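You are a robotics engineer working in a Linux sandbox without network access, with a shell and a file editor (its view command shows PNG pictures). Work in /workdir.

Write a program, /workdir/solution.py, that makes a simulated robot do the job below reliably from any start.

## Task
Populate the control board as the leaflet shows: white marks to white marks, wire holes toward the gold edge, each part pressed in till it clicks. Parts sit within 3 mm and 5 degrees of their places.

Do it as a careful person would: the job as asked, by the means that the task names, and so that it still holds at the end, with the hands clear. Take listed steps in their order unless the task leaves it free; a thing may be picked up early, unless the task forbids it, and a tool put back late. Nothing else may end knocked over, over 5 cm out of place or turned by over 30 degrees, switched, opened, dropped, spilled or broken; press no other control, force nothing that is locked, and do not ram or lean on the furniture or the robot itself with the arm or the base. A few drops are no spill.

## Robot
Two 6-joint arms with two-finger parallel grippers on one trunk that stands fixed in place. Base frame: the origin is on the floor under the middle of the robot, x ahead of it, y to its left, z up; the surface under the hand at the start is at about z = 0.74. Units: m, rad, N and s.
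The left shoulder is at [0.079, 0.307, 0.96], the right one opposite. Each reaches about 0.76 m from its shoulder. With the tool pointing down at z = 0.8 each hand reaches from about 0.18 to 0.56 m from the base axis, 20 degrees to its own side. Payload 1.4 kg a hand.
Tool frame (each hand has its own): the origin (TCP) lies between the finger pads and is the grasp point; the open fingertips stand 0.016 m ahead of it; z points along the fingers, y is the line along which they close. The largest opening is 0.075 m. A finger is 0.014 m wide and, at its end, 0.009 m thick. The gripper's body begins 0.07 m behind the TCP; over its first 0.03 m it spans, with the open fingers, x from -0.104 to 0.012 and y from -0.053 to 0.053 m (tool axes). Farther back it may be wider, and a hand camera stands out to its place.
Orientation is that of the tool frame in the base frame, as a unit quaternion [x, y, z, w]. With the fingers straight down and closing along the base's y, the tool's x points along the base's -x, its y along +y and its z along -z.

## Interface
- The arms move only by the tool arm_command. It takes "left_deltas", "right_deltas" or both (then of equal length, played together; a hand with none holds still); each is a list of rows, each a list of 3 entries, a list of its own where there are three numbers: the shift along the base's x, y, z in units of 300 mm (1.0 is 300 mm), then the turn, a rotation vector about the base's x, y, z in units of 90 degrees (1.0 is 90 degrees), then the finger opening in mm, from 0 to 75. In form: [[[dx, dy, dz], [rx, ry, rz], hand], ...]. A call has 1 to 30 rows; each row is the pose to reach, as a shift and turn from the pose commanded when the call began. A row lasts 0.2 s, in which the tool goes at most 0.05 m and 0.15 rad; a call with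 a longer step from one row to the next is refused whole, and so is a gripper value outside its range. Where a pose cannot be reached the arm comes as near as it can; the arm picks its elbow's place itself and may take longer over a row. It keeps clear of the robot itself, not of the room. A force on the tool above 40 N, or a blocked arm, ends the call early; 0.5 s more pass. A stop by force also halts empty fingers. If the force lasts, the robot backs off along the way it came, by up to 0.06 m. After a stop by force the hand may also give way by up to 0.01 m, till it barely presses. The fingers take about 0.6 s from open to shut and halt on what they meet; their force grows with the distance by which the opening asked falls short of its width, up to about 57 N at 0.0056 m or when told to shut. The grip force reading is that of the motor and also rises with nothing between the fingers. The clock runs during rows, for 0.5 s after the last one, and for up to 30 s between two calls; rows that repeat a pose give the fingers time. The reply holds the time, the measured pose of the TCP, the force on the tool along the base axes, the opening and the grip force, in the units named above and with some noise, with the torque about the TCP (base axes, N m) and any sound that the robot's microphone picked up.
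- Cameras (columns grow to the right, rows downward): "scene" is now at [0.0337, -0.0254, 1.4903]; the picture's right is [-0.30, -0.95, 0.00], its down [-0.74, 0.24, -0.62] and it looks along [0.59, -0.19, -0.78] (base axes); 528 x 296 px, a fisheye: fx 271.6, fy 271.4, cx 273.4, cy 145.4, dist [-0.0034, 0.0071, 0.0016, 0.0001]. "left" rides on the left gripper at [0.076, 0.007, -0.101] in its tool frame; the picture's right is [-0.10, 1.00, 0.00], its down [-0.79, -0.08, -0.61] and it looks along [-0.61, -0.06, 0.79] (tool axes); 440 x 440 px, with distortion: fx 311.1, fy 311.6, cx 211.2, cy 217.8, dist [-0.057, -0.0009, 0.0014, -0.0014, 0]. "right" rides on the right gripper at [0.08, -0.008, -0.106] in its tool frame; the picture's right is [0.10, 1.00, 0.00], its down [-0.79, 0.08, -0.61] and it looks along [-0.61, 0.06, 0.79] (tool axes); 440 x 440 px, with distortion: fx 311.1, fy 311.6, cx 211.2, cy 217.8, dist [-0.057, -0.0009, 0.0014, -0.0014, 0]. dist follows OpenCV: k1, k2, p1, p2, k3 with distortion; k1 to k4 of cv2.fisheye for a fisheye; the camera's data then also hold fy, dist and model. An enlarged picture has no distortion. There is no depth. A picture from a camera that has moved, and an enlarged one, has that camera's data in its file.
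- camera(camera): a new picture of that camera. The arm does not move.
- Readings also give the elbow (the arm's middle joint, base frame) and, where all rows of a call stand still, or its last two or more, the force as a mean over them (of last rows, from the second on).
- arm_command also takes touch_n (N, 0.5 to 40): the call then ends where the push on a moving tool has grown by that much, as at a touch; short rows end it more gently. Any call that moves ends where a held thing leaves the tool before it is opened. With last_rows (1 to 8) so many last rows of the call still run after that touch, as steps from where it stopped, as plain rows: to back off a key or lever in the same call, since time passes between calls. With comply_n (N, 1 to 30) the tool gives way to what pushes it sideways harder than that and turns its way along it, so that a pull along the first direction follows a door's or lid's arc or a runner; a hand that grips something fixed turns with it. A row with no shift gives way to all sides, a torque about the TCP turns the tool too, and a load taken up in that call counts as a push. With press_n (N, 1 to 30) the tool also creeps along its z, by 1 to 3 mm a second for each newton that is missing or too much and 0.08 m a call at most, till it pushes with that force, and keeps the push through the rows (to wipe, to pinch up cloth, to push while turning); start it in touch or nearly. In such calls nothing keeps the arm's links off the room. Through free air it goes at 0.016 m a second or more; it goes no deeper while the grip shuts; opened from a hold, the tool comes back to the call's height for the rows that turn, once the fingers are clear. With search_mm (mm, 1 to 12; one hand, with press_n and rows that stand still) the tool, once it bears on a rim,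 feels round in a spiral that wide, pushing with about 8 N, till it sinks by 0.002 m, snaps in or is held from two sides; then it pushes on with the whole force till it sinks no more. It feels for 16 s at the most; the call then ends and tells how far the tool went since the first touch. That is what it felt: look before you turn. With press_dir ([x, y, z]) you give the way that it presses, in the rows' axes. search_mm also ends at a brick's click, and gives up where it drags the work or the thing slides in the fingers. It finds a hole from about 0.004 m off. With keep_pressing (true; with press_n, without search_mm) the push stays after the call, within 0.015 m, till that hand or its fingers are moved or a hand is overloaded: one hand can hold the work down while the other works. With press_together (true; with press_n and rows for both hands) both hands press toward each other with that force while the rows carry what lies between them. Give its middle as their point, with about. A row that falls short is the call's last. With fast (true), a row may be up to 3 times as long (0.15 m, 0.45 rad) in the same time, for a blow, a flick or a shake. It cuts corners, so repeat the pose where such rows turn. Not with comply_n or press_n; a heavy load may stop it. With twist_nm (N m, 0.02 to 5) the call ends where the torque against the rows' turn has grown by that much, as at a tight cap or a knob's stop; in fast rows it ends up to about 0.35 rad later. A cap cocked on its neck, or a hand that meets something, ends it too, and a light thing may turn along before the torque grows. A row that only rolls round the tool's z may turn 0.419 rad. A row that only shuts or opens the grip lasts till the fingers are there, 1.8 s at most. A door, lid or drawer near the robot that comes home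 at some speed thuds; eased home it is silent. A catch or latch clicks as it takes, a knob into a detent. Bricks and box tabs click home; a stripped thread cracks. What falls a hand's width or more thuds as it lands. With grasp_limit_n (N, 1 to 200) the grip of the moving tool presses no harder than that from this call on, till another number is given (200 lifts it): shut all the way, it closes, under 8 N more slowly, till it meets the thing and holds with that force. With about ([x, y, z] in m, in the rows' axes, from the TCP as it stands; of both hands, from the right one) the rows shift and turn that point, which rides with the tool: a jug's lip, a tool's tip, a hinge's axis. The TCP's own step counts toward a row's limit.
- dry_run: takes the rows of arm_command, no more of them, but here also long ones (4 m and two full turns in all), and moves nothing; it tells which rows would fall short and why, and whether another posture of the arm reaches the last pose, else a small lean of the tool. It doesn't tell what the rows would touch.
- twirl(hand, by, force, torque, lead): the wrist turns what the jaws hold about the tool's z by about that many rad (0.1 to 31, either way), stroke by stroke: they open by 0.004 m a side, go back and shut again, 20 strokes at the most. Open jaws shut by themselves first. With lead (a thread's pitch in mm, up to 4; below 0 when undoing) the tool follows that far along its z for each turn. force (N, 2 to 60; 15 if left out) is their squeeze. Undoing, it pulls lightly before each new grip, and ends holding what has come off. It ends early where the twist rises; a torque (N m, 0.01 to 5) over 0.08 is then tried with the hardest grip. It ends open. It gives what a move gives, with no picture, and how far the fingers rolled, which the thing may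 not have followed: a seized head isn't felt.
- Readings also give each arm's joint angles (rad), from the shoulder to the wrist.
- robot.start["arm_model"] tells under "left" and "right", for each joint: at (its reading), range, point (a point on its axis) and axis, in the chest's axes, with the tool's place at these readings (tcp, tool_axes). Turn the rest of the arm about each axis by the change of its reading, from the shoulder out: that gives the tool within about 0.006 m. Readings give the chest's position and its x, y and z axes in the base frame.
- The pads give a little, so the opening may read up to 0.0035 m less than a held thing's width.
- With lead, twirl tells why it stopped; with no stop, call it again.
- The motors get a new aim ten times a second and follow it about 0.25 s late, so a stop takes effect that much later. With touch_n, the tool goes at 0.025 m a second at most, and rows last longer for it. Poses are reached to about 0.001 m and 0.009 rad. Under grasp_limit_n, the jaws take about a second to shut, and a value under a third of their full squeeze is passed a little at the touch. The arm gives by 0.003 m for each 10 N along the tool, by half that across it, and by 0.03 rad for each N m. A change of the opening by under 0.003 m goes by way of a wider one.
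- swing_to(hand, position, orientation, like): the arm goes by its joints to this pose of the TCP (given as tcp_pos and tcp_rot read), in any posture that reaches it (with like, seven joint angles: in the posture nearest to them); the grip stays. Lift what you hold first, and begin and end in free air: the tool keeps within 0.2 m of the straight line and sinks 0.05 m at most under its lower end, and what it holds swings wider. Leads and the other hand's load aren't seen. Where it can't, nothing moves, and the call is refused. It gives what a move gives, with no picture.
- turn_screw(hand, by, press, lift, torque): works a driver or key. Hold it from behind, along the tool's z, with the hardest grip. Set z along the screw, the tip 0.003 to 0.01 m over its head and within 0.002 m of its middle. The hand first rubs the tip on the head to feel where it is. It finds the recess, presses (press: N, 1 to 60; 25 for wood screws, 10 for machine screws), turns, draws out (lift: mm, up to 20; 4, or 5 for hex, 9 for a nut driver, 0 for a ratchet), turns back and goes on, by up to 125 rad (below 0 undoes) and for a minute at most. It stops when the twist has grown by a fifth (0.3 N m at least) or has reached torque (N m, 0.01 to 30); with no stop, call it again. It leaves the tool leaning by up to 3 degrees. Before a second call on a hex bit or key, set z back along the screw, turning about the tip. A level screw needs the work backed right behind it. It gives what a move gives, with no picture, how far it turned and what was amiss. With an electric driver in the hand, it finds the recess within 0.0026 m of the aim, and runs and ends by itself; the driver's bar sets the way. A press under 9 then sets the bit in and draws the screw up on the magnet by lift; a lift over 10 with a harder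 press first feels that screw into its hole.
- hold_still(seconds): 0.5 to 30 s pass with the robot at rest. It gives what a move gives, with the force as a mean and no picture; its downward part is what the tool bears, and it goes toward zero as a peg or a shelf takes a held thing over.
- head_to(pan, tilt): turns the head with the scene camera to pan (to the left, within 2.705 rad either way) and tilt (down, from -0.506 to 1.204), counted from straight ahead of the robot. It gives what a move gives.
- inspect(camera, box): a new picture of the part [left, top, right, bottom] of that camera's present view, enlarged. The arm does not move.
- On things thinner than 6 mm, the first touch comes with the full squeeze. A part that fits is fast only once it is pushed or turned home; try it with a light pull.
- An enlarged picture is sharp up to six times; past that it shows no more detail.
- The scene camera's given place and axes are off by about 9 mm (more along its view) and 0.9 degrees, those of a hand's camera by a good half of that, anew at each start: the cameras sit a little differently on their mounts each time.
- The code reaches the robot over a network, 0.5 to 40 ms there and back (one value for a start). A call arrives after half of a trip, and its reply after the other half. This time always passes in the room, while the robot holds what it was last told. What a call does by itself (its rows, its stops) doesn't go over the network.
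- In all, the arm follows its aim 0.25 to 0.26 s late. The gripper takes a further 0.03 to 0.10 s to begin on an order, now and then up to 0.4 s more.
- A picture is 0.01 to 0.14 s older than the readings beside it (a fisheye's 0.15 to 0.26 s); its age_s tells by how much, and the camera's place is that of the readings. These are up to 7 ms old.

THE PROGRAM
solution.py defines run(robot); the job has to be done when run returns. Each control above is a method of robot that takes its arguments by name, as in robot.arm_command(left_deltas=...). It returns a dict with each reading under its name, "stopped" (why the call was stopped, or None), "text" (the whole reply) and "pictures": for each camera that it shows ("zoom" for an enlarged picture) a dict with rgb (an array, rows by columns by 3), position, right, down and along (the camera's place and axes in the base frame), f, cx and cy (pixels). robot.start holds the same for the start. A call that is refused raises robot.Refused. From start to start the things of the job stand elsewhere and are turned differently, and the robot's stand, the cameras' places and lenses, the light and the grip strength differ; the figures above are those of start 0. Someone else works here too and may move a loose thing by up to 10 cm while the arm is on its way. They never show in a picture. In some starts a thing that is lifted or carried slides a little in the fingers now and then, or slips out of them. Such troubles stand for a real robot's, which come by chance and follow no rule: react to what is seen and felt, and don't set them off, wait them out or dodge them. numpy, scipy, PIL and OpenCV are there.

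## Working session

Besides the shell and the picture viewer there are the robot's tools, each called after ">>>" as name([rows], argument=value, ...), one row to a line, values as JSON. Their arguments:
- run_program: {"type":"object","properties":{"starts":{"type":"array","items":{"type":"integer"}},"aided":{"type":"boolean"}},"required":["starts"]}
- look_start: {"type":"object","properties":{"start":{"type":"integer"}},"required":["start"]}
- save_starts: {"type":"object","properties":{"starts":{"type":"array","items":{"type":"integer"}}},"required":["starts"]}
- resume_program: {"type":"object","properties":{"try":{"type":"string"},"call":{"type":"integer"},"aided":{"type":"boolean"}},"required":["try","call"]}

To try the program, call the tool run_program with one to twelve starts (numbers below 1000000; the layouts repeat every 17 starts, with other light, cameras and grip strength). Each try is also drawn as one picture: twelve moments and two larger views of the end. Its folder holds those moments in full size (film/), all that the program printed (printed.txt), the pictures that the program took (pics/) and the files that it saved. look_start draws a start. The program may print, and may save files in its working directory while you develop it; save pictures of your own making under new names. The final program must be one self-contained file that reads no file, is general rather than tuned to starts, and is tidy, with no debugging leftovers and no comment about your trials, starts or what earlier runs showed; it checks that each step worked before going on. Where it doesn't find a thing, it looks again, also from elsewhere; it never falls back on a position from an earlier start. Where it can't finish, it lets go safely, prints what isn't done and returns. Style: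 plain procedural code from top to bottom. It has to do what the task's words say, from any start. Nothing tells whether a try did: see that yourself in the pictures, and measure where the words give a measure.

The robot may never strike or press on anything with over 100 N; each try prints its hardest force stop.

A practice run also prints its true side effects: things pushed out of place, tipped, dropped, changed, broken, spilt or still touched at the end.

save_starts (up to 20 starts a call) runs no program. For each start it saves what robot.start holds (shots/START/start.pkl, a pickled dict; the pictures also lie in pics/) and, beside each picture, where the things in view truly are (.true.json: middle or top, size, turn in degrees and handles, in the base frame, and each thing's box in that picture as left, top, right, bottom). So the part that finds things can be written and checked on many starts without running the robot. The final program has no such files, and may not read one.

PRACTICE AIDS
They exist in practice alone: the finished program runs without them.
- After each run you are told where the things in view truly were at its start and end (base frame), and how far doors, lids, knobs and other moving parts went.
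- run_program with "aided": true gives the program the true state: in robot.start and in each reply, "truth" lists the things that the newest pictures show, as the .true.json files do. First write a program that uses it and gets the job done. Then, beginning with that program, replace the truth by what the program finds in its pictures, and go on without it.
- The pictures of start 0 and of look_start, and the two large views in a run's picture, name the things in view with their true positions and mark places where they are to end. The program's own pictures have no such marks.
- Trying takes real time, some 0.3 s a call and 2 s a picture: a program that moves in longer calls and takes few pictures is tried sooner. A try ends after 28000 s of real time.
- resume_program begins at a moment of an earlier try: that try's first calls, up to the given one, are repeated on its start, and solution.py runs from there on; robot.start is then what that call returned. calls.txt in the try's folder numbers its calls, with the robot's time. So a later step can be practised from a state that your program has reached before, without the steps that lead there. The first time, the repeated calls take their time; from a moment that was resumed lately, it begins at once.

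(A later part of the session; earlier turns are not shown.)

```bash
cd /workdir && cat src/26_find.py src/28_survey.py src/30_cal.py
```

```text
# ---------------------------------------------------------------- finding a part in a picture

# Each paint's limits of lightness, of red against green and of blue against both: logarithms, with the table at 0.
PAINTS = {"black": ((-3, -0.62), (-0.5, 0.1), (-0.2, 0.15)), "white": ((-0.45, 1), (0.02, 0.09), (-0.02, 0.14)),
          "grey": ((-0.8, 0.3), (0, 0.05), (0.02, 0.09)), "metal": ((-0.6, 1), (-0.08, 0.1), (-0.1, 0.15)),
          "orange": ((-1.3, 0.3), (0.38, 0.72), (-1.4, -0.45)), "red": ((-1.4, 0.2), (0.55, 1.4), (-0.7, -0.15)),
          "yellow": ((-1.1, 0.4), (0.05, 0.28), (-1.6, -0.55)), "purple": ((-1.3, 0.3), (0.2, 0.65), (0.25, 0.7)),
          "green": ((-1.3, 0.3), (-0.8, -0.3), (-0.2, 0.05)), "blue": ((-1.7, 0), (-0.5, -0.1), (0.4, 1.3)),
          "lime": ((-0.6, 0.3), (-0.12, 0), (-0.6, -0.3))}
GRAIN = 0.0006


def colours(rgb):
    """Lightness and two hues of each pixel, measured against the table's."""
    tones = np.log(cv2.GaussianBlur(np.float32(rgb), (0, 0), 0.7) + 12) @ np.float32([[1, 3, -1.5], [1, -3, -1.5], [1, 0, 3]]) / 3
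    plain = tones[::3, ::3].reshape(-1, 3)
    middle, width = np.array([5, -0.04, -0.16]), np.array([1, 0.12, 0.2])
    for shrink in (1, 0.6, 0.3):
        near = (abs(plain - middle) < shrink * width).all(1)
        middle = np.median(plain[near], 0) if near.sum() > 30 else middle
    return tones - np.float32(middle)


def painted(tones, paint):
    """How well (0 to 1) each pixel agrees with the paint."""
    low, high = np.float32(PAINTS[paint]).T
    beyond = tones - np.minimum(np.maximum(tones, low), high)
    return np.exp(beyond * beyond @ np.float32(-0.5 / np.array([0.12, 0.03, 0.04]) ** 2))


def cut_out(view, point, radius):
    """The view round a point at a fixed scale, with a stack of maps: edges in eight directions, then the paints."""
    depth = apply(inv(view["T"]), point)[2]
    k, size = depth / view["f"] / GRAIN, 2 * int(radius / GRAIN)
    shift = size / 2 - k * project(view, point)
    sharp = cv2.GaussianBlur(view["rgb"], (0, 0), max(0.1, 0.4 / k - 0.3))
    rgb = cv2.warpAffine(sharp, np.c_[k * np.eye(2), shift], (size, size), borderMode=cv2.BORDER_REPLICATE)
    patch = {"rgb": rgb, "f": k * view["f"], "c": k * view["c"] + shift, "T": view["T"]}
    dx, dy = (cv2.Sobel(softened(patch, 1), -1, *order, scale=0.25) for order in ((1, 0), (0, 1)))
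    power = [(dx * np.cos(a) + dy * np.sin(a)) ** 2 @ np.ones(3, np.float32) for a in np.float32(np.arange(8) * np.pi / 8)]
    maps = [cv2.dilate(np.maximum(power[i] - power[i - 4], 0) / (power[i] + 30), np.ones((3, 3))) for i in range(8)]
    tones = colours(rgb)
    patch["maps"] = np.array([cv2.GaussianBlur(edge, (0, 0), 0.8) for edge in maps] + [painted(tones, paint) for paint in PAINTS])
    return patch


def main_paint(body):
    if "main" not in body:
        paints, counts = np.unique(body["paints"][body["paints"] != "any"], return_counts=True)
        body["main"] = paints[counts.argmax()]
    return body["main"]


def likeness(patch, body, T, shifts):
    """How well (up to 1) the patch shows the body at T, for each of some shifts in pixels."""
    points, normals, _ = outline(patch, body, T, 160)
    ray = apply(inv(T), patch["T"][:3, 3]) - body["middle"]
    seen = np.flatnonzero((body["faces"][:, 1] @ ray > 0.2 * norm(ray)) & (body["paints"] != "any"))
    seen = seen[::1 + len(seen) // 200]
    seen = seen[in_sight(patch, body, T, apply(T, body["faces"][seen, 0]))]
    if len(points) < 12 or len(seen) < 6:
        return np.zeros(len(shifts))
    layers = np.round(np.arctan2(normals[:, 1], normals[:, 0]) * 8 / np.pi) % 8
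    terms = [(project(patch, points), layers, np.full(len(points), 0.5 / len(points)))]
    paints, which, counts = np.unique(body["paints"][seen], return_inverse=True, return_counts=True)
    layers = np.array([8 + list(PAINTS).index(paint) for paint in paints])
    weights = 0.5 * counts ** 0.4 / (counts ** 0.4).sum() / counts
    terms.append((project(patch, apply(T, body["faces"][seen, 0])), layers[which], weights[which]))
    if main_paint(body) not in ("white", "grey"):
        rim = cv2.convexHull(np.float32(project(patch, apply(T, body["corners"]))))[:, 0]
        turns = np.linspace(0, 1, 32, endpoint=False)
        lengths = np.cumsum(norm(rim - np.roll(rim, 1, 0)))
        rim = np.stack([np.interp(turns, lengths / lengths[-1], column, period=1) for column in rim.T], 1)
        outward = (np.roll(rim, -1, 0) - np.roll(rim, 1, 0))[:, ::-1] * [1, -1]
        terms.append((rim + 5 * outward / norm(outward)[:, None], np.full(32, 8 + list(PAINTS).index(main_paint(body))),
                      np.full(32, -0.3 / 32)))
    (pixels, layers, weights), size = map(np.concatenate, zip(*terms)), len(patch["rgb"])
    index = np.int32(np.round(pixels) @ [1, size] + layers * size * size)
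    return np.float32(weights) @ patch["maps"].take(index[:, None] + np.int32(shifts @ [1, size]), mode="clip")


def resting(name, face):
    """The pose of a part that rests with one of six faces on z = 0, its middle over the origin."""
    R = turn(*[(X, 0), (Y, 90), (Y, -90), (X, 90), (X, -90), (X, 180)][face])
    corners = apply(R, SHAPES[name]["corners"])
    return pose(-np.r_[apply(R, SHAPES[name]["middle"])[:2], corners[:, 2].min()]) @ R


def locate(view, name, point, reach, poses, doubt):
    """Look for a part within reach of the line of sight to a point; poses gives its ways to lie, the height included.

    Gives the likeness (up to 1) and the pose of the best fit.
    """
    body = SHAPES[name]
    patch = cut_out(view, point, reach + body["radius"] + 0.008)
    steps = np.arange(-int(reach / GRAIN / 2), int(reach / GRAIN / 2) + 1) * 2
    shifts, middle, guesses = np.stack(np.meshgrid(steps, steps), -1).reshape(-1, 2), project(patch, point), []
    for T in poses:
        own = apply(T, body["middle"])
        scores = likeness(patch, body, pose(on_plane(patch, middle[None], own[2])[0] - own) @ T, shifts)
        guesses.append((scores.max(), pose(on_plane(patch, middle + shifts[[scores.argmax()]], own[2])[0] - own) @ T))
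    guesses.sort(key=lambda guess: -guess[0])
    if guesses[0][0] < 0.5:
        return guesses[0]
    tried, fits, patch["screens"] = [], [], view.get("screens", [])
    for score, T in guesses:
        if len(tried) < 3 and score > guesses[0][0] - 0.08 and all(norm(gap(T, other)[:3]) > 0.3 for other in tried):
            tried.append(T)
            T = fit_shape(patch, body, T, doubt, (2, 1))[0]
            T, _, edges = fit_shape(view, body, T, doubt, (2, 1) if view["f"] > 1.5 * patch["f"] else (1,))
            fits.append((0.7 * likeness(patch, body, T, np.zeros((1, 2), int))[0] + 0.3 * edges, T))
    return max(fits, key=lambda fit: fit[0])


# ---------------------------------------------------------------- surveying the bench

FLAT = np.diag([0.002, 0.002, 0.1, 0.003, 0.003, 0.0003]) ** 2


def ways_to_lie(name, faces, floor):
    return [raised(turn(Z, yaw) @ resting(name, face), floor) for face in faces
            for yaw in np.arange(0, SYMMETRY.get(kind(name), 360) if face in (0, 5) else 360, 7.5)]


def screens(things):
    return [(SHAPES[thing["name"]], thing["T"], 0) for thing in things]


def find_leaflet(view):
    """The pose of the leaflet's stand, from the long edge at its foot where the picture turns brighter."""
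    corner, step = np.array([0.42, 0.44]), 0.002
    top = np.log(top_view(view, corner, (0.28, 0.88), step, TABLE).mean(2, dtype=np.float32) + 12)
    lit = cv2.blur(top, (1, 3))
    rise = np.clip(np.roll(lit, 3, 0) - np.roll(lit, -5, 0), 0, 0.2) * (np.roll(top, -8, 0) > 3)
    best = []
    for degrees in range(-24, 25):
        slant = cv2.getRotationMatrix2D((220, 70), degrees, 1)
        line = cv2.blur(cv2.warpAffine(rise, slant, rise.shape[::-1]), (210, 3))[10:-10]
        _, strength, _, (u, v) = cv2.minMaxLoc(line)
        best.append((strength, -degrees, corner - step * (cv2.invertAffineTransform(slant) @ [u, v + 10, 1])[::-1]))
    strength, degrees, middle = max(best, key=lambda line: line[0])
    return pose(np.r_[middle, 0]) @ turn(Z, degrees) if strength > 0.08 else None


def stitched(views):
    """One wide view from enlarged pictures that a camera took without moving."""
    f = max(view["f"] for view in views)
    corners = np.array([(np.array([[0, 0], view["rgb"].shape[1::-1]]) - view["c"]) * f / view["f"] for view in views])
    centre, size = -corners.min((0, 1)), np.ptp(corners, axis=(0, 1)).astype(int).tolist()
    total = 0
    for view in views:
        ramp = np.minimum(np.minimum(*np.ogrid[1:len(view["rgb"]) + 1, 1:len(view["rgb"]) + 1]), 40)
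        weight = np.float32(np.minimum(ramp, ramp[::-1, ::-1]) ** 2)[..., None]
        k = f / view["f"]
        total = total + cv2.warpAffine(np.dstack([view["rgb"] * weight, weight]), np.c_[k * np.eye(2), centre - k * view["c"]], size)
    rgb = cv2.convertScaleAbs(total[..., :3] / (total[..., 3:] + 1e-6))
    return {"rgb": rgb, "f": f, "c": centre, "T": views[0]["T"], "shown": total[..., 3] > 20}


def spots_like(view, name, known):
    """The points of the table where something of this thing's colours lies, apart from the known things."""
    body, step = SHAPES[name], 2
    if "colours" not in view:
        view["colours"] = colours(cv2.blur(view["rgb"], (step, step))[::step, ::step])
        rows, columns = np.indices(view["colours"].shape[:2]).reshape(2, -1)
        view["places"] = on_plane(view, step * np.c_[columns, rows], TABLE + 0.008).reshape(view["colours"].shape)
    tones, places = view["colours"], view["places"]
    scale = np.median(norm(np.diff(places[len(places) // 2], axis=0)))
    free = (places[..., 0] > -0.145) & (places[..., 0] < 0.36) & (abs(places[..., 1] - 0.01) < 0.6)
    free = np.uint8(free & view["shown"][::step, ::step])
    for thing in known:
        for hull in SHAPES[thing["name"]]["hulls"] * (thing["name"] != name + " rack"):
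            hull = apply(thing["T"], hull)
            if apply(inv(view["T"]), hull)[:, 2].min() > 0.02:
                cv2.fillConvexPoly(free, cv2.convexHull(np.int32(project(view, hull) / step + 0.5)), 0)
    free = cv2.erode(free, np.ones((5, 5)))
    if main_paint(body) in ("white", "grey"):
        edgy = cv2.morphologyEx(tones[..., 0], cv2.MORPH_GRADIENT, np.ones((3, 3))) > 0.1
        free = cv2.morphologyEx(np.uint8(edgy) * free, cv2.MORPH_CLOSE, np.ones((2 * int(0.007 / scale) + 1,) * 2))
    paints = ("blue", "lime", "black") if name == "display" else (main_paint(body),)
    widths = np.array([0.008, 0.04] if kind(name) == "rack" else [0.35 * body["radius"]] * 2) / scale
    mass = cv2.GaussianBlur(np.max([painted(tones, paint) for paint in paints], 0) * free, (0, 0), widths[1], sigmaY=widths[0])
    peaks = (mass == cv2.dilate(mass, np.ones((15, 15)))) & (mass > 0.18)
    return places[peaks][np.argsort(-mass[peaks])][:14]


def middle_of(thing):
    return apply(thing["T"], SHAPES[thing["name"]]["middle"])


def floor_under(point):
    """The height at which a part stands at this point: in the capacitors' rack it is a little over the table."""
    for thing in S["fixed"]:
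        if thing["name"] == "capacitor rack" and (abs(apply(inv(thing["T"]), point)[:2]) < [0.025, 0.075]).all():
            return TABLE + 0.004
    return TABLE


def survey(view, names):
    """Find things of these names on the table, as many of each as are listed, and as far as the view shows them."""
    found, names, view["screens"] = [], list(names), screens(S["fixed"])
    for usual, enough in ((True, 0.8), (False, 0.6)):
        fits = []
        for name in set(names):
            for point in spots_like(view, name, S["fixed"] + S["loose"] + found):
                if kind(name) == "rack":
                    fits.append((*locate(view, name, point, 0.03, [np.eye(4)], FLAT), name))
                    continue
                floor, faces = floor_under(point) if name == "capacitor" else TABLE, RESTS[kind(name)]
                for tried, handicap in ((faces[:1], 0), (faces[1:], 0.12))[:2 - usual]:
                    score, T = locate(view, name, point, 0.018, ways_to_lie(name, tried, floor), FLAT)
                    fits.append((score - handicap, T, name))
        for score, T, name in sorted(fits, key=lambda fit: -fit[0]):
            thing = {"name": name, "T": T, "score": score}
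            if score > enough and name in names and all(norm(middle_of(thing) - middle_of(other)) > 0.014 for other in found):
                found.append(thing)
                names.remove(name)
    return found

# ---------------------------------------------------------------- cameras and calibration

def call(name, **arguments):
    reply = getattr(S["robot"], name)(**arguments)
    if "left_tcp_pos" in reply:
        S["now"] = reply
    return reply


def enlarge(camera, middle, half):
    """An enlarged picture round a pixel of the camera's plain view, with the camera's pose as best known."""
    height, width = S["lens"][camera]["rgb"].shape[:2]
    u, v = np.clip(middle, half, [width - half, height - half]).astype(int).tolist()
    picture = call("inspect", camera=camera, box=[u - half, v - half, u + half, v + half])["pictures"]["zoom"]
    T = S["scene"] if camera == "scene" else tool(camera) @ S[camera]["mount"]
    return {"rgb": picture["rgb"], "f": picture["f"], "c": np.array([picture["cx"], picture["cy"]]), "T": T,
            "given": given_pose(picture)}


def zoom(camera, point, radius):
    """An enlarged picture that shows a ball of this radius round the point."""
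    lens = S["lens"][camera]
    d = apply(inv(S["scene"] if camera == "scene" else tool(camera) @ S[camera]["mount"]), point)
    slope = norm(d[:2]) / d[2] + 1e-9
    bent = np.arctan(slope) if camera == "scene" else slope * (1 + lens["dist"][0] * slope ** 2)
    middle = [lens["cx"], lens["cy"]] + lens["f"] * d[:2] / d[2] * bent / slope
    height, width = lens["rgb"].shape[:2]
    return enlarge(camera, middle, int(np.clip(lens["f"] * radius / norm(d), width / 12, height / 2)))


def find_board():
    """Aim the head at the bench and fix the scene camera's pose, and roughly the robot's, from the board."""
    for pan, tilt in ((0, 1.0), (0.15, 1.1), (-0.15, 0.9)):
        call("head_to", pan=pan, tilt=tilt)
        red, green, blue = cv2.split(np.float32(call("camera", camera="scene")["pictures"]["scene"]["rgb"]))
        mask = np.uint8((green > 1.3 * red) & (green > 1.15 * blue))
        count, _, stats, middles = cv2.connectedComponentsWithStats(cv2.morphologyEx(mask, cv2.MORPH_CLOSE, np.ones((7, 7))))
        if count < 2:
            continue
        view = enlarge("scene", middles[1 + stats[1:, cv2.CC_STAT_AREA].argmax()], 52)
        view["T"] = view["given"]
        middle = on_plane(view, np.array([view["rgb"].shape[1::-1]]) / 2, 0.74 - TABLE)[0]
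        view["T"] = pose(-middle) @ view["given"]
        found = register(view, spread(0.03, 0.03), 0.04)
        if found:
            S["scene"] = found[0]["T"]
            eye = S["scene"][:3, 3] - view["given"][:3, 3]
            return pose([eye[0], eye[1], TABLE - 0.74])
    return None


def calibrate(hand):
    """Fit the joints' offsets, the camera's mount and the arm's base to all of this hand's views of the board."""
    arm = S[hand]
    weight = np.diag(1 / np.repeat([0.012, 0.05, 0.012, 0.007, 0.015], 3) ** 2)
    for _ in range(3):
        H, slope = weight.copy(), -weight @ arm["fit"]
        for q, seen, cover in arm["views"]:
            T, axes, points = forward(hand, q + arm["offsets"])
            eye = T @ arm["mount"]
            J = np.zeros((6, 15))
            J[:, :6] = np.c_[axes, np.cross(axes, eye[:3, 3] - points)].T
            J[:3, 6:9] = J[3:, 9:12] = T[:3, :3]
            J[3:, 12:] = np.eye(3)
            trust = np.linalg.inv(cover + 0.0015 ** 2 * J[:, :6] @ J[:, :6].T + spread(0.001, 0.0004))
            miss = gap(arm["base"] @ eye, seen)
            trust /= 1 + miss @ trust @ miss / 30
            H, slope = H + J.T @ trust @ J, slope + J.T @ trust @ miss
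        arm["fit"] = arm["fit"] + np.linalg.solve(H, slope)
        arm["offsets"] = arm["fit"][:6]
        arm["mount"] = nudge(arm["given mount"], arm["fit"][6:12])
        arm["base"] = pose(arm["fit"][12:]) @ S["base"]


def sight_board(hand, point, radius=0.07):
    """Measure the hand camera's pose from the vias round a point of the board; gives the view, or None."""
    arm = S[hand]
    view = zoom(hand, point, radius)
    found = register(view, spread(0.06, 0.02), 0.04 if len(arm["views"]) < 4 else 0.009)
    if found:
        arm["views"].append((joints(hand), found[0]["T"], found[1]))
        calibrate(hand)
    return found and found[0]


def set_up(robot):
    start = robot.start
    S.update(robot=robot, now=start, lens=start["pictures"], scene=np.eye(4))
    for hand in SIDE:
        mount = inv(read_pose(hand)) @ given_pose(start["pictures"][hand])
        S[hand] = {"base": np.eye(4), "offsets": np.zeros(6), "fit": np.zeros(15), "views": [], "mount": mount,
                   "given mount": mount, "aim": read_pose(hand), "opening": 75}
```

```bash
cd /workdir && cat src/40_room.py src/50_plan.py dev/hook.py dev/plan1.py dev/exp_common.py
```

```text
# ---------------------------------------------------------------- room for the gripper

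MAP_CORNER, MAP_CELLS = np.array([-0.5, -0.85]), (1000, 1700)


def along(corners, step):
    corners = np.array(corners, float)
    return np.vstack([np.linspace(a, b, int(np.ceil(norm(b - a) / step)), endpoint=False)
                      for a, b in zip(corners, corners[1:])] + [corners[-1:]])


def gripper_points():
    """Points on the gripper: x, y, z with the fingers shut, the finger they ride on, and which swollen map they use."""
    tips = [(x, y * s, z, s, 0) for x, z in along([(6.5, -12), (6.5, 15.5), (-7.5, 15.5), (-36, 1)], 4.7)
            for y in (1.5, 6.5, 11.5) for s in (1, -1)]
    roots = [(x, y * s, z, s, 1) for edge in ([(-40, -3), (-95, -48)], [(3, -20), (3, -70)]) for x, z in along(edge, 12)
             for y in (5, 12 - z / 5) for s in (1, -1)]
    body = [(x, y, -70, 0, 3) for x in np.linspace(-97, 5, 6) for y in (-46, -23, 0, 23, 46)]
    camera = [(x, y, z, 0, 3) for x, z in ((25, -112), (45, -112), (70, -106), (90, -103), (99, -115), (90, -133)) for y in (-10, 10)]
    wrist = [(x, y, z, 0, 3) for z in (-120, -160, -200) for x, y in ((-80, 0), (-8, 0), (-44, 36), (-44, -36))]
    return np.array(tips + roots + body + camera + wrist) * [0.001, 0.001, 0.001, 1, 1]


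GRIPPER = gripper_points()
SLACK = 0.05 * np.maximum(norm(GRIPPER[:, :3:2] - [0, 0.0155]) - 0.008, 0)


def map_heights(but=None):
    """Map the height of all that is known, but for one thing, swollen sideways by 2, 5, 8, ... mm."""
    heights = np.full(MAP_CELLS, -0.2, np.float32)
    heights[round((-0.152 - MAP_CORNER[0]) * 1000):] = TABLE
    things = S["fixed"] + S["loose"] + [{"name": name, "T": T} for name, T in [*SOCKETS.values(), ("trunk", S["base"])]]
    hulls = [apply(thing["T"], hull) for thing in things if thing is not but for hull in SHAPES[thing["name"]]["hulls"]]
    for hull in sorted(hulls, key=lambda hull: hull[:, 2].max()):
        cells = cv2.convexHull(np.int32((hull[:, 1::-1] - MAP_CORNER[::-1]) * 16000))
        cv2.fillConvexPoly(heights, cells, hull[:, 2].max(), shift=4)
    maps = [cv2.dilate(heights, np.ones((3, 3)))]
    for _ in range(5):
        maps.append(cv2.dilate(maps[-1], cv2.getStructuringElement(cv2.MORPH_ELLIPSE, (7, 7))))
    S["heights"] = np.array(maps)


def height_under(points, swell):
    cells = np.int32((points[..., :2] - MAP_CORNER) * 1000 + 0.5)
    return S["heights"].take((swell * MAP_CELLS[0] + cells[..., 0]) * MAP_CELLS[1] + cells[..., 1], mode="clip")


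def clearance(T, width, swell=0):
    """How far the gripper at the poses T (n, 4, 4), with its fingers this far apart, stays over the bench."""
    local = np.c_[GRIPPER[:, :3], np.ones(len(GRIPPER)), GRIPPER[:, 3] / 2].astype(np.float32)
    frames = np.concatenate([T[:, :3], T[:, :3, 1:2] * np.reshape(width, (-1, 1, 1))], 2).astype(np.float32)
    points = local @ frames.transpose(0, 2, 1)
    return (points[..., 2] - SLACK - height_under(points, GRIPPER[:, 4].astype(int) + swell)).min(1)


# ---------------------------------------------------------------- moving the arms

def command(hand, moves, **options):
    """Play moves (turn, shift), each counted from the pose that the arm was last told."""
    rows = [[(d[3:] / 0.3).tolist(), (d[:3] / (np.pi / 2)).tolist(), S[hand]["opening"]] for d in np.array(moves, float)]
    return call("arm_command", **{hand + "_deltas": rows}, **options)


def follow(hand, q):
    """Lead the arm through these joint angles, easing in and out; tells whether it got through."""
    q = along(q, 0.02)
    poses = [forward(hand, angles)[0] for angles in q]
    steps = np.array([np.zeros(6)] + [gap(A, B) for A, B in zip(poses, poses[1:])])
    time = np.cumsum(np.maximum(norm(steps[:, :3]) / 0.135, norm(steps[:, 3:]) / 0.04))
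    paces = np.minimum(1, 0.4 * np.arange(1, time[-1] + 4))
    paces = np.cumsum(np.minimum(paces, paces[::-1]))
    poses = poses[:1] + [forward(hand, [np.interp(t, time, angles) for angles in q.T])[0] for t in paces / paces[-1] * time[-1]]
    for first in range(0, len(poses) - 1, 30):
        if command(hand, [gap(poses[first], T) for T in poses[first + 1:first + 31]])["stopped"]:
            return False
    return True


def lifted(hand, q, level):
    """The joint angles with the tool raised to at least this level: straight up if it can, or else by the shoulder."""
    T = tool_at(hand, q)
    rise = max(0, level - T[2, 3])
    if room(hand, raised(T, rise)) > 0.02:
        return joints_for(hand, raised(T, rise))
    return q - np.eye(6)[1] * rise / max(0.2, norm((T[:3, 3] - apply(S[hand]["base"], [0.06, 0.3 * SIDE[hand], 0]))[:2]))


def path_clearance(hand, q):
    poses = np.array([tool_at(hand, angles) for angles in along(q, 0.05)])
    least = clearance(poses, S[hand]["opening"] / 1000, 2).min()
    if S[hand]["held"]:
        corners = apply(inv(S[hand]["held"]["grasp"]), SHAPES[S[hand]["held"]["name"]]["corners"][::3])
        points = corners @ poses[:, :3, :3].transpose(0, 2, 1) + poses[:, None, :3, 3]
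        least = min(least, (points[..., 2] - height_under(points, 3)).min())
    return least


def travel(hand, T):
    """Go to T by the lowest clear way: up, across and down."""
    for _ in range(3):
        ends, paths = [joints(hand), joints_for(hand, T)], []
        lowest = min(tool(hand)[2, 3], T[2, 3])
        for level in lowest + np.arange(0, 0.2, 0.015):
            for between in ([], [np.array([ends[0][0] / 2 + ends[1][0] / 2, 0.4, 1.8, 1.2, 1.57, ends[0][5] / 2 + ends[1][5] / 2])]):
                path = [lifted(hand, q, level) for q in [ends[0], *between, ends[1]]]
                paths.append((path_clearance(hand, path), path))
                if paths[-1][0] > 0.012:
                    break
            if paths[-1][0] > 0.012:
                break
        if follow(hand, [ends[0], *max(paths, key=lambda path: path[0])[1], ends[1]]):
            return True
    return False


def glide(hand, T, step=0.015, **options):
    """Go straight from where the tool is measured to T."""
    d = gap(forward(hand, joints(hand))[0], as_read(hand, T))
    count = int(np.clip(np.ceil(max(norm(d[3:]) / step, norm(d[:3]) / 0.07)), 1, 30))
    return command(hand, [d * (i + 1) / count for i in range(count)], **options)


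def settle(hand, T, tolerance=0.0005, tries=6):
    """Correct the tool's pose till it is measured at T; gives how far off it remains."""
    for _ in range(tries):
        miss = gap(tool(hand), T)
        if norm(miss * [0, 0, 0, 1, 1, 0.5]) < tolerance and norm(miss[:3]) < 25 * tolerance:
            break
        glide(hand, T)
    return norm(gap(tool(hand), T)[3:5])


def set_fingers(hand, millimetres, **options):
    S[hand]["opening"] = float(np.clip(millimetres, 0, 75))
    return command(hand, [np.zeros(6)], **options)


def park(hand):
    """Take the arm aside, out of the other's way and out of the scene camera's view of the table."""
    side = SIDE[hand]
    q = backward(hand, pose([0.14, side * 0.56, 1.0]) @ turn(Z, side * 75) @ DOWN)
    if norm(joints(hand) - q) > 0.15:
        if "heights" in S:
            travel(hand, tool_at(hand, q))
        else:
            follow(hand, [joints(hand), q])


# ---------------------------------------------------------------- grasps
# A grasp is the tool's pose in the part's frame.

# Where the fingers may lie on a part (mm): its width along x and along y, whether each is gripped, and spans of z.
GRIPS = {"long chip": ((15.8, 51.6), (0, 1), [(4, 10)]), "short chip": ((15.8, 36.4), (0, 1), [(4, 10)]),
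         "capacitor": ((18, 18), (0,), [(0, 46), (8, 46), (16, 46)]), "relay": ((21, 28), (0, 1), [(5.5, 29.5)]),
         "fuse": ((6, 19), (0, 1), [(11, 20)]), "grey plug": ((15, 22.3), (0, 1), [(7, 22)]),
         "green plug": ((15, 32.5), (0, 1), [(7, 22)]), "spacer": ((12, 12), (0,), [(4, 21.8)]),
         "display": ((28, 62), (0,), [(1.6, 10.6)])}
PAD = np.array([(x, 0, z) for x in np.linspace(-7.5, 6.5, 15) for z in np.linspace(0.5, 15.5, 16)])
REGRASP = 3


def grasps_of(name):
    """All grasps of a part, with their widths and how much worse each is than a deep one."""
    (widths, axes, spans), found = GRIPS.get(name) or GRIPS[kind(name)], []
    for axis, span, quarter in itertools.product(axes, spans, range(4)):
        closing, across = np.eye(3)[axis], np.eye(3)[1 - axis]
        down = rot(closing * quarter * np.pi / 2) @ -Z
        extent = abs(down @ (Z * np.ptp(span) + across * widths[1 - axis]))
        top = Z * np.mean(span) - down * extent / 2
        for sign, tilt, share in itertools.product((1, -1), range(-55, 56, 5), (1, 0.75, 0.55)):
            depth, z = share * min(extent - 0.6, 16), rot(closing * np.radians(tilt)) @ down
            if name in ROUND and quarter % 2 and depth < extent / 2 + 2:
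                continue
            R = np.c_[np.cross(sign * closing, z), sign * closing, z]
            pad = PAD @ R.T
            sunk = pad @ down - (pad @ down).max() + depth
            shift = top + down * sunk[sunk > 0].mean() - pad[sunk > 0].mean(0)
            found.append((pose(shift / 1000, R), widths[axis] / 1000,
                          1.5 * (1 - share) + 0.4 * (widths[axis] > 35) + 0.02 * span[0] * (len(spans) > 1)))
    return [np.array(column) for column in zip(*found)]


def alike(name, T, grasped):
    """The poses (..., k, 4, 4) that look the same as T, as far as that makes a difference to a grasp or a placing."""
    step = 15 if name in ROUND else 360 if grasped else SYMMETRY.get(kind(name), 360)
    return np.asarray(T)[..., None, :, :] @ np.array([turn(Z, degrees) for degrees in range(0, 360, step)])


def pose_costs(hand, poses, grasps, widths, exact=False):
    """What it costs (n, m) to hold a part at each of the poses with each of the grasps; infinite where it can't be."""
    up = poses[:, 2, :3]
    costs = np.full((len(poses), len(grasps)), np.inf)
    i, j = np.nonzero((abs(up @ grasps[:, :3, 1].T) < 0.2) & (up @ grasps[:, :3, 2].T < -0.5))
    T = poses[i] @ grasps[j]
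    free = np.minimum(room(hand, T), room(hand, raised(T, 0.03)) + 0.02)
    i, j, T, free = (values[free > 0.04] for values in (i, j, T, free))
    for first in range(0, len(T), 4000):
        k = slice(first, first + 4000)
        tight, roomy = clearance(T[k], widths[j[k]]), clearance(T[k], widths[j[k]], 1)
        costs[i[k], j[k]] = (np.where(tight > 0.0002, 0, np.inf) + 0.8 * (roomy < 0.0002) + 1.5 * (1 + T[k, 2, 2])
                             + 20 * T[k, 2, 1] ** 2 + (2 + exact) * np.maximum(0, 1 - free[k] / 0.3) ** 2)
    return costs


def blade_angle(grasps):
    """How far (degrees) a held fuse's blades point from along the fingers toward the camera's side."""
    return np.degrees(np.arctan2(-grasps[..., 2, 0], -grasps[..., 2, 2]))


def can_pivot(name, grasps):
    pad = grasps[..., :3, 3] + 0.0125 * grasps[..., :3, 2]
    return (kind(name) == "fuse") & (abs(blade_angle(grasps) - 70) < 46) & (abs(grasps[..., 1, 1]) > 0.9) & (pad[..., 2] > 0.012)


def seating_costs(hand, name, goal, grasps, widths):
    """What it costs to seat a part from each grasp, with a pivot in the fingers where that helps."""
    costs = pose_costs(hand, alike(name, goal, False), grasps, widths, True).min(0)
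    if can_pivot(name, grasps).any():
        costs = np.where(can_pivot(name, grasps), np.minimum(costs, 1 + after_pivot(hand, goal)[0]), costs)
    return costs


def after_pivot(hand, goal):
    """The cost of seating a fuse after a pivot, and the best angle of its blades."""
    grasps, widths, flaws = grasps_of("fuse")
    costs = pose_costs(hand, alike("fuse", goal, False), grasps, widths, True).min(0) + flaws
    costs[(abs(blade_angle(grasps) - 22.5) > 23) | (widths < 0.01)] = np.inf
    return costs.min(), blade_angle(grasps[costs.argmin()])


def layovers(name, up):
    """Poses in which a part can be set down on free table to be gripped anew; up is its present upward axis."""
    body, faces = SHAPES[name], RESTS[kind(name)]
    spots = np.array([(x, y, TABLE) for x in np.arange(-0.12, 0.24, 0.02) for y in np.arange(-0.5, 0.5, 0.02)])
    ring = np.array([(r * np.cos(a), r * np.sin(a), 0) for r in np.linspace(0, body["radius"], 4) for a in np.arange(16) * np.pi / 8])
    spots = spots[(abs(height_under(spots[:, None] + ring, 4) - TABLE) < 0.001).all(1)]
    crowd = (height_under(spots[:, None] + ring * 0.07 / body["radius"], 5) > TABLE + 0.001).mean(1)
    chosen = []
    for spot in spots[np.argsort(crowd + 1.5 * abs(spots[:, 1] - S["base"][1, 3]) + 2 * abs(spots[:, 0] - S["base"][0, 3] - 0.42))]:
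        if len(chosen) < 24 and all(norm(spot - other) > 0.075 for other in chosen):
            chosen.append(spot)
    if resting(name, faces[0])[2, :3] @ up > 0.7 or kind(name) == "fuse" and abs(up[0]) > 0.7:
        faces = faces[:1]
    return np.array([pose(spot) @ turn(Z, yaw) @ resting(name, face) for spot in chosen for face in faces
                     for yaw in range(0, 360, 360 if name in ROUND and face in (0, 5) else 30)])


def holding_costs(hand, name, poses, grasps, widths):
    poses = alike(name, poses, True)
    return pose_costs(hand, poses.reshape(-1, 4, 4), grasps, widths).reshape(*poses.shape[:2], -1).min(1)


def ways_on(name, goal, up):
    """Layovers, the cost of finishing from each, and for each hand the cost of finishing from each grasp."""
    grasps, widths, flaws = grasps_of(name)
    stops = layovers(name, up)
    holding = np.array([holding_costs(hand, name, stops, grasps, widths) for hand in SIDE])
    onward = np.array([seating_costs(hand, name, goal, grasps, widths) for hand in SIDE])
    for _ in range(3):
        rest = REGRASP + (holding + (onward + flaws)[:, None]).min((0, 2))
        onward = np.minimum(onward, (holding + rest[:, None]).min(1))
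    return stops, rest, onward


def reachable(hand, T):
    """Ask the robot whether the arm would get to T without meeting its own body."""
    start, q = forward(hand, joints(hand))[0], joints_for(hand, T)
    path = [*np.linspace(joints(hand), lifted(hand, q, 0.2), 6)[1:], lifted(hand, q, T[2, 3] + 0.04), q]
    moves = [gap(start, forward(hand, angles)[0]) for angles in path]
    rows = [[(d[3:] / 0.3).tolist(), (d[:3] / (np.pi / 2)).tolist(), S[hand]["opening"]] for d in moves]
    return f"{len(rows)} (" not in call("dry_run", **{hand + "_deltas": rows})["text"]


def choose_grasp(thing, goal):
    """The best hand for a loose part, the tool's pose and the part's width there; None if there is no way."""
    name = thing["name"]
    map_heights(but=thing)
    grasps, widths, flaws = grasps_of(name)
    poses = alike(name, thing["T"], True)
    picking = np.array([pose_costs(hand, poses, grasps, widths) + flaws for hand in SIDE])
    costs = picking + np.array([seating_costs(hand, name, goal, grasps, widths) for hand in SIDE])[:, None]
    if costs.min() > REGRASP + 1:
        costs = picking + ways_on(name, goal, thing["T"][2, :3])[2][:, None]
    for index in np.argsort(costs, axis=None)[:40]:
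        h, k, g = np.unravel_index(index, costs.shape)
        if costs[h, k, g] < np.inf and reachable(list(SIDE)[h], poses[k] @ grasps[g]):
            S["cost"] = costs[h, k, g], picking[h, k, g]
            return list(SIDE)[h], poses[k] @ grasps[g], widths[g]
    return None

# ======== development logging (not part of the final program)
import pickle, time, os, traceback
LOG = []
_call = call
def call(name, **k):
    t = time.time()
    r = _call(name, **k)
    e = {a: b for a, b in r.items() if a != "pictures"}
    e["pics"] = {c: {a: b for a, b in p.items() if a != "rgb"} for c, p in r.get("pictures", {}).items()}
    e.update(name=name, args=k, real=time.time() - t, n=len(LOG) + 1, tag=S.get("tag"), scene=S["scene"],
             arms={h: {a: (b.copy() if hasattr(b, "copy") else b) for a, b in S[h].items() if a != "views"} for h in SIDE if h in S})
    LOG.append(e)
    return r
def note(**k):
    LOG[-1].setdefault("note", {}).update(k)
def snapshot():
    return pickle.dumps({k: v for k, v in S.items() if k not in ("robot", "now")})
_run = run
def run(robot):
    np.set_printoptions(precision=2, suppress=True, linewidth=200)
    try:
        _run(robot)
    except Exception:
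        print(traceback.format_exc())
    finally:
        pickle.dump({"start": {a: b for a, b in robot.start.items() if a != "pictures"}, "log": LOG, "S": snapshot()}, open("log.pkl", "wb"))
exec(open('/workdir/dev/col2.py').read().split("if __name__")[0])
import time
def reachable(h,T): return True
def world(s):
    S['base']=SV[s]['B']
    for h in SIDE: S[h]=dict(base=S['base'],offsets=np.zeros(6),opening=30,held=None)
    V=[viewof(w,w['T']) for w in SV[s]['views']]; W=stitched(V[1:9])
    S['fixed']=[dict(name='frame',T=np.eye(4)),dict(name='leaflet',T=find_leaflet(W)),dict(name='capacitor rack',T=at(40,-280,0)),dict(name='fuse rack',T=at(-65,-280,0))]
    f='/workdir/tmp/loose%d.pkl'%s
    if not os.path.exists(f): S['loose']=[]; pickle.dump(survey(W,[j[0] for j in JOB]),open(f,'wb'))
    S['loose']=pickle.load(open(f,'rb'))
def tilt(T): return np.degrees(np.arctan2(T[2,0],-T[2,2]))
if __name__=='__main__':
  for s in map(int,sys.argv[1:]):
    world(s); out=[]; t0=time.time()
    for name,sock,seat in JOB:
        goal=SOCKETS[sock][1]@seat; best=None
        for th in [t for t in S['loose'] if t['name']==name]:
            r=choose_grasp(th,goal)
            if r and (best is None or S['cost'][0]<best[0][0]): best=S['cost'],th,r
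        if best is None: th=[t for t in S['loose'] if t['name']==name][0]; out.append(sock+':NONE')
        else:
            c,th,(h,T,w)=best; map_heights(th); G=inv(th['T'])@T
            d=seating_costs(h,name,goal,G[None],np.array([w]))[0]
            out.append('%s:%s%.0f/%.1f%s'%(sock.replace(' ',''),h[0],tilt(T),c[0],'' if d<=c[0] else '*'))
        S['loose']=[t for t in S['loose'] if t is not th]; S['fixed'].append(dict(name=name,T=goal))
    print(s,'%.0fs'%(time.time()-t0),' '.join(out),flush=True)

def rows_to(hand, T, step=0.04, rest=0):
    d = gap(S[hand]["aim"], T)
    n = int(max(1, np.ceil(max(norm(d[3:]) / step, norm(d[:3]) / 0.14))))
    return [nudge(S[hand]["aim"], d * min(1, i / n)) for i in range(1, n + 1 + rest)]
def play(hand, poses, **k):
    arm = S[hand]
    for i in range(0, len(poses), 30):
        part = poses[i:i + 30]
        rows = [[list(d[3:] / 0.3), list(d[:3] / (np.pi / 2)), arm["opening"]] for d in (gap(arm["aim"], T) for T in part)]
        arm["aim"] = part[-1]
        r = call("arm_command", **{hand + "_deltas": rows}, **k)
        if r["stopped"] or "reach" in r["text"]: print("!!", len(LOG), r["stopped"], [l for l in r["text"].split("\n") if "reach" in l])
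    return r
def nominal(hand, T): return forward(hand, joints_for(hand, T))[0]
def go(hand, T, **k): return play(hand, rows_to(hand, nominal(hand, T), rest=1), **k)
def ori(yaw=0, pitch=0, roll=0): return turn(Z, yaw) @ turn(Y, pitch) @ turn(X, roll) @ DOWN
def park(hand): play(hand, rows_to(hand, pose([0.12, SIDE[hand] * 0.56, 1.0]) @ ori(SIDE[hand] * 75)))
HULL=np.array([[x,y,z] for x in(-0.104,0.012) for y in(-0.053,0.053) for z in(-0.07,-0.1)]+[[x,y,z] for x in(0.06,0.11) for y in(-0.03,0.03) for z in(-0.08,-0.13)]+[[0,y,0.016] for y in(-0.045,0.045)])
def path_ok(h, T, zmin=0.055, m=0.06):
    A = tool(h); d = gap(A, T)
    for t in np.linspace(0.1, 1, 10):
        B = nudge(A, d * t); P = apply(B, HULL)
        if room(h, B) < m or P[:, 2].min() < zmin or P[:, 0].max() > 0.25: return False
    return True
def ready(hand): return S["base"] @ pose([0.34, SIDE[hand] * 0.2, 0.9]) @ ori(-SIDE[hand] * 20)
def look_from(hand, point, R, dist):
    look = R[:3, :3] @ np.array([-0.4, 0, 0.92])
    return pose(point - look * dist - R[:3, :3] @ S[hand]["mount"][:3, 3]) @ R
def start_up(robot, n=12, hands=("left", "right")):
    set_up(robot)
    for h in SIDE: park(h)
    S["base"] = find_board()
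    rng = np.random.default_rng(0)
    for h in SIDE: S[h]["base"] = S["base"]
    for h in hands:
        go(h, ready(h))
        while len(S[h]["views"]) < n:
            R = pose(R=rot(np.r_[rng.normal(0, 0.3, 2), 0])) @ ori(rng.uniform(-150, 150))
            P = np.array([0, SIDE[h] * 0.03, 0]); T = look_from(h, P, R, rng.uniform(0.2, 0.28))
            if not path_ok(h, T, 0.07) or room(h, T) < 0.15: continue
            go(h, T); e = tool(h) @ S[h]["mount"]; v = sight_board(h, P, 0.085)
            if v is None: print("no reg", len(LOG))
        print(h, np.degrees(S[h]["fit"][:9]), S[h]["fit"][9:] * 1e3)
        go(h, ready(h)); park(h)
```

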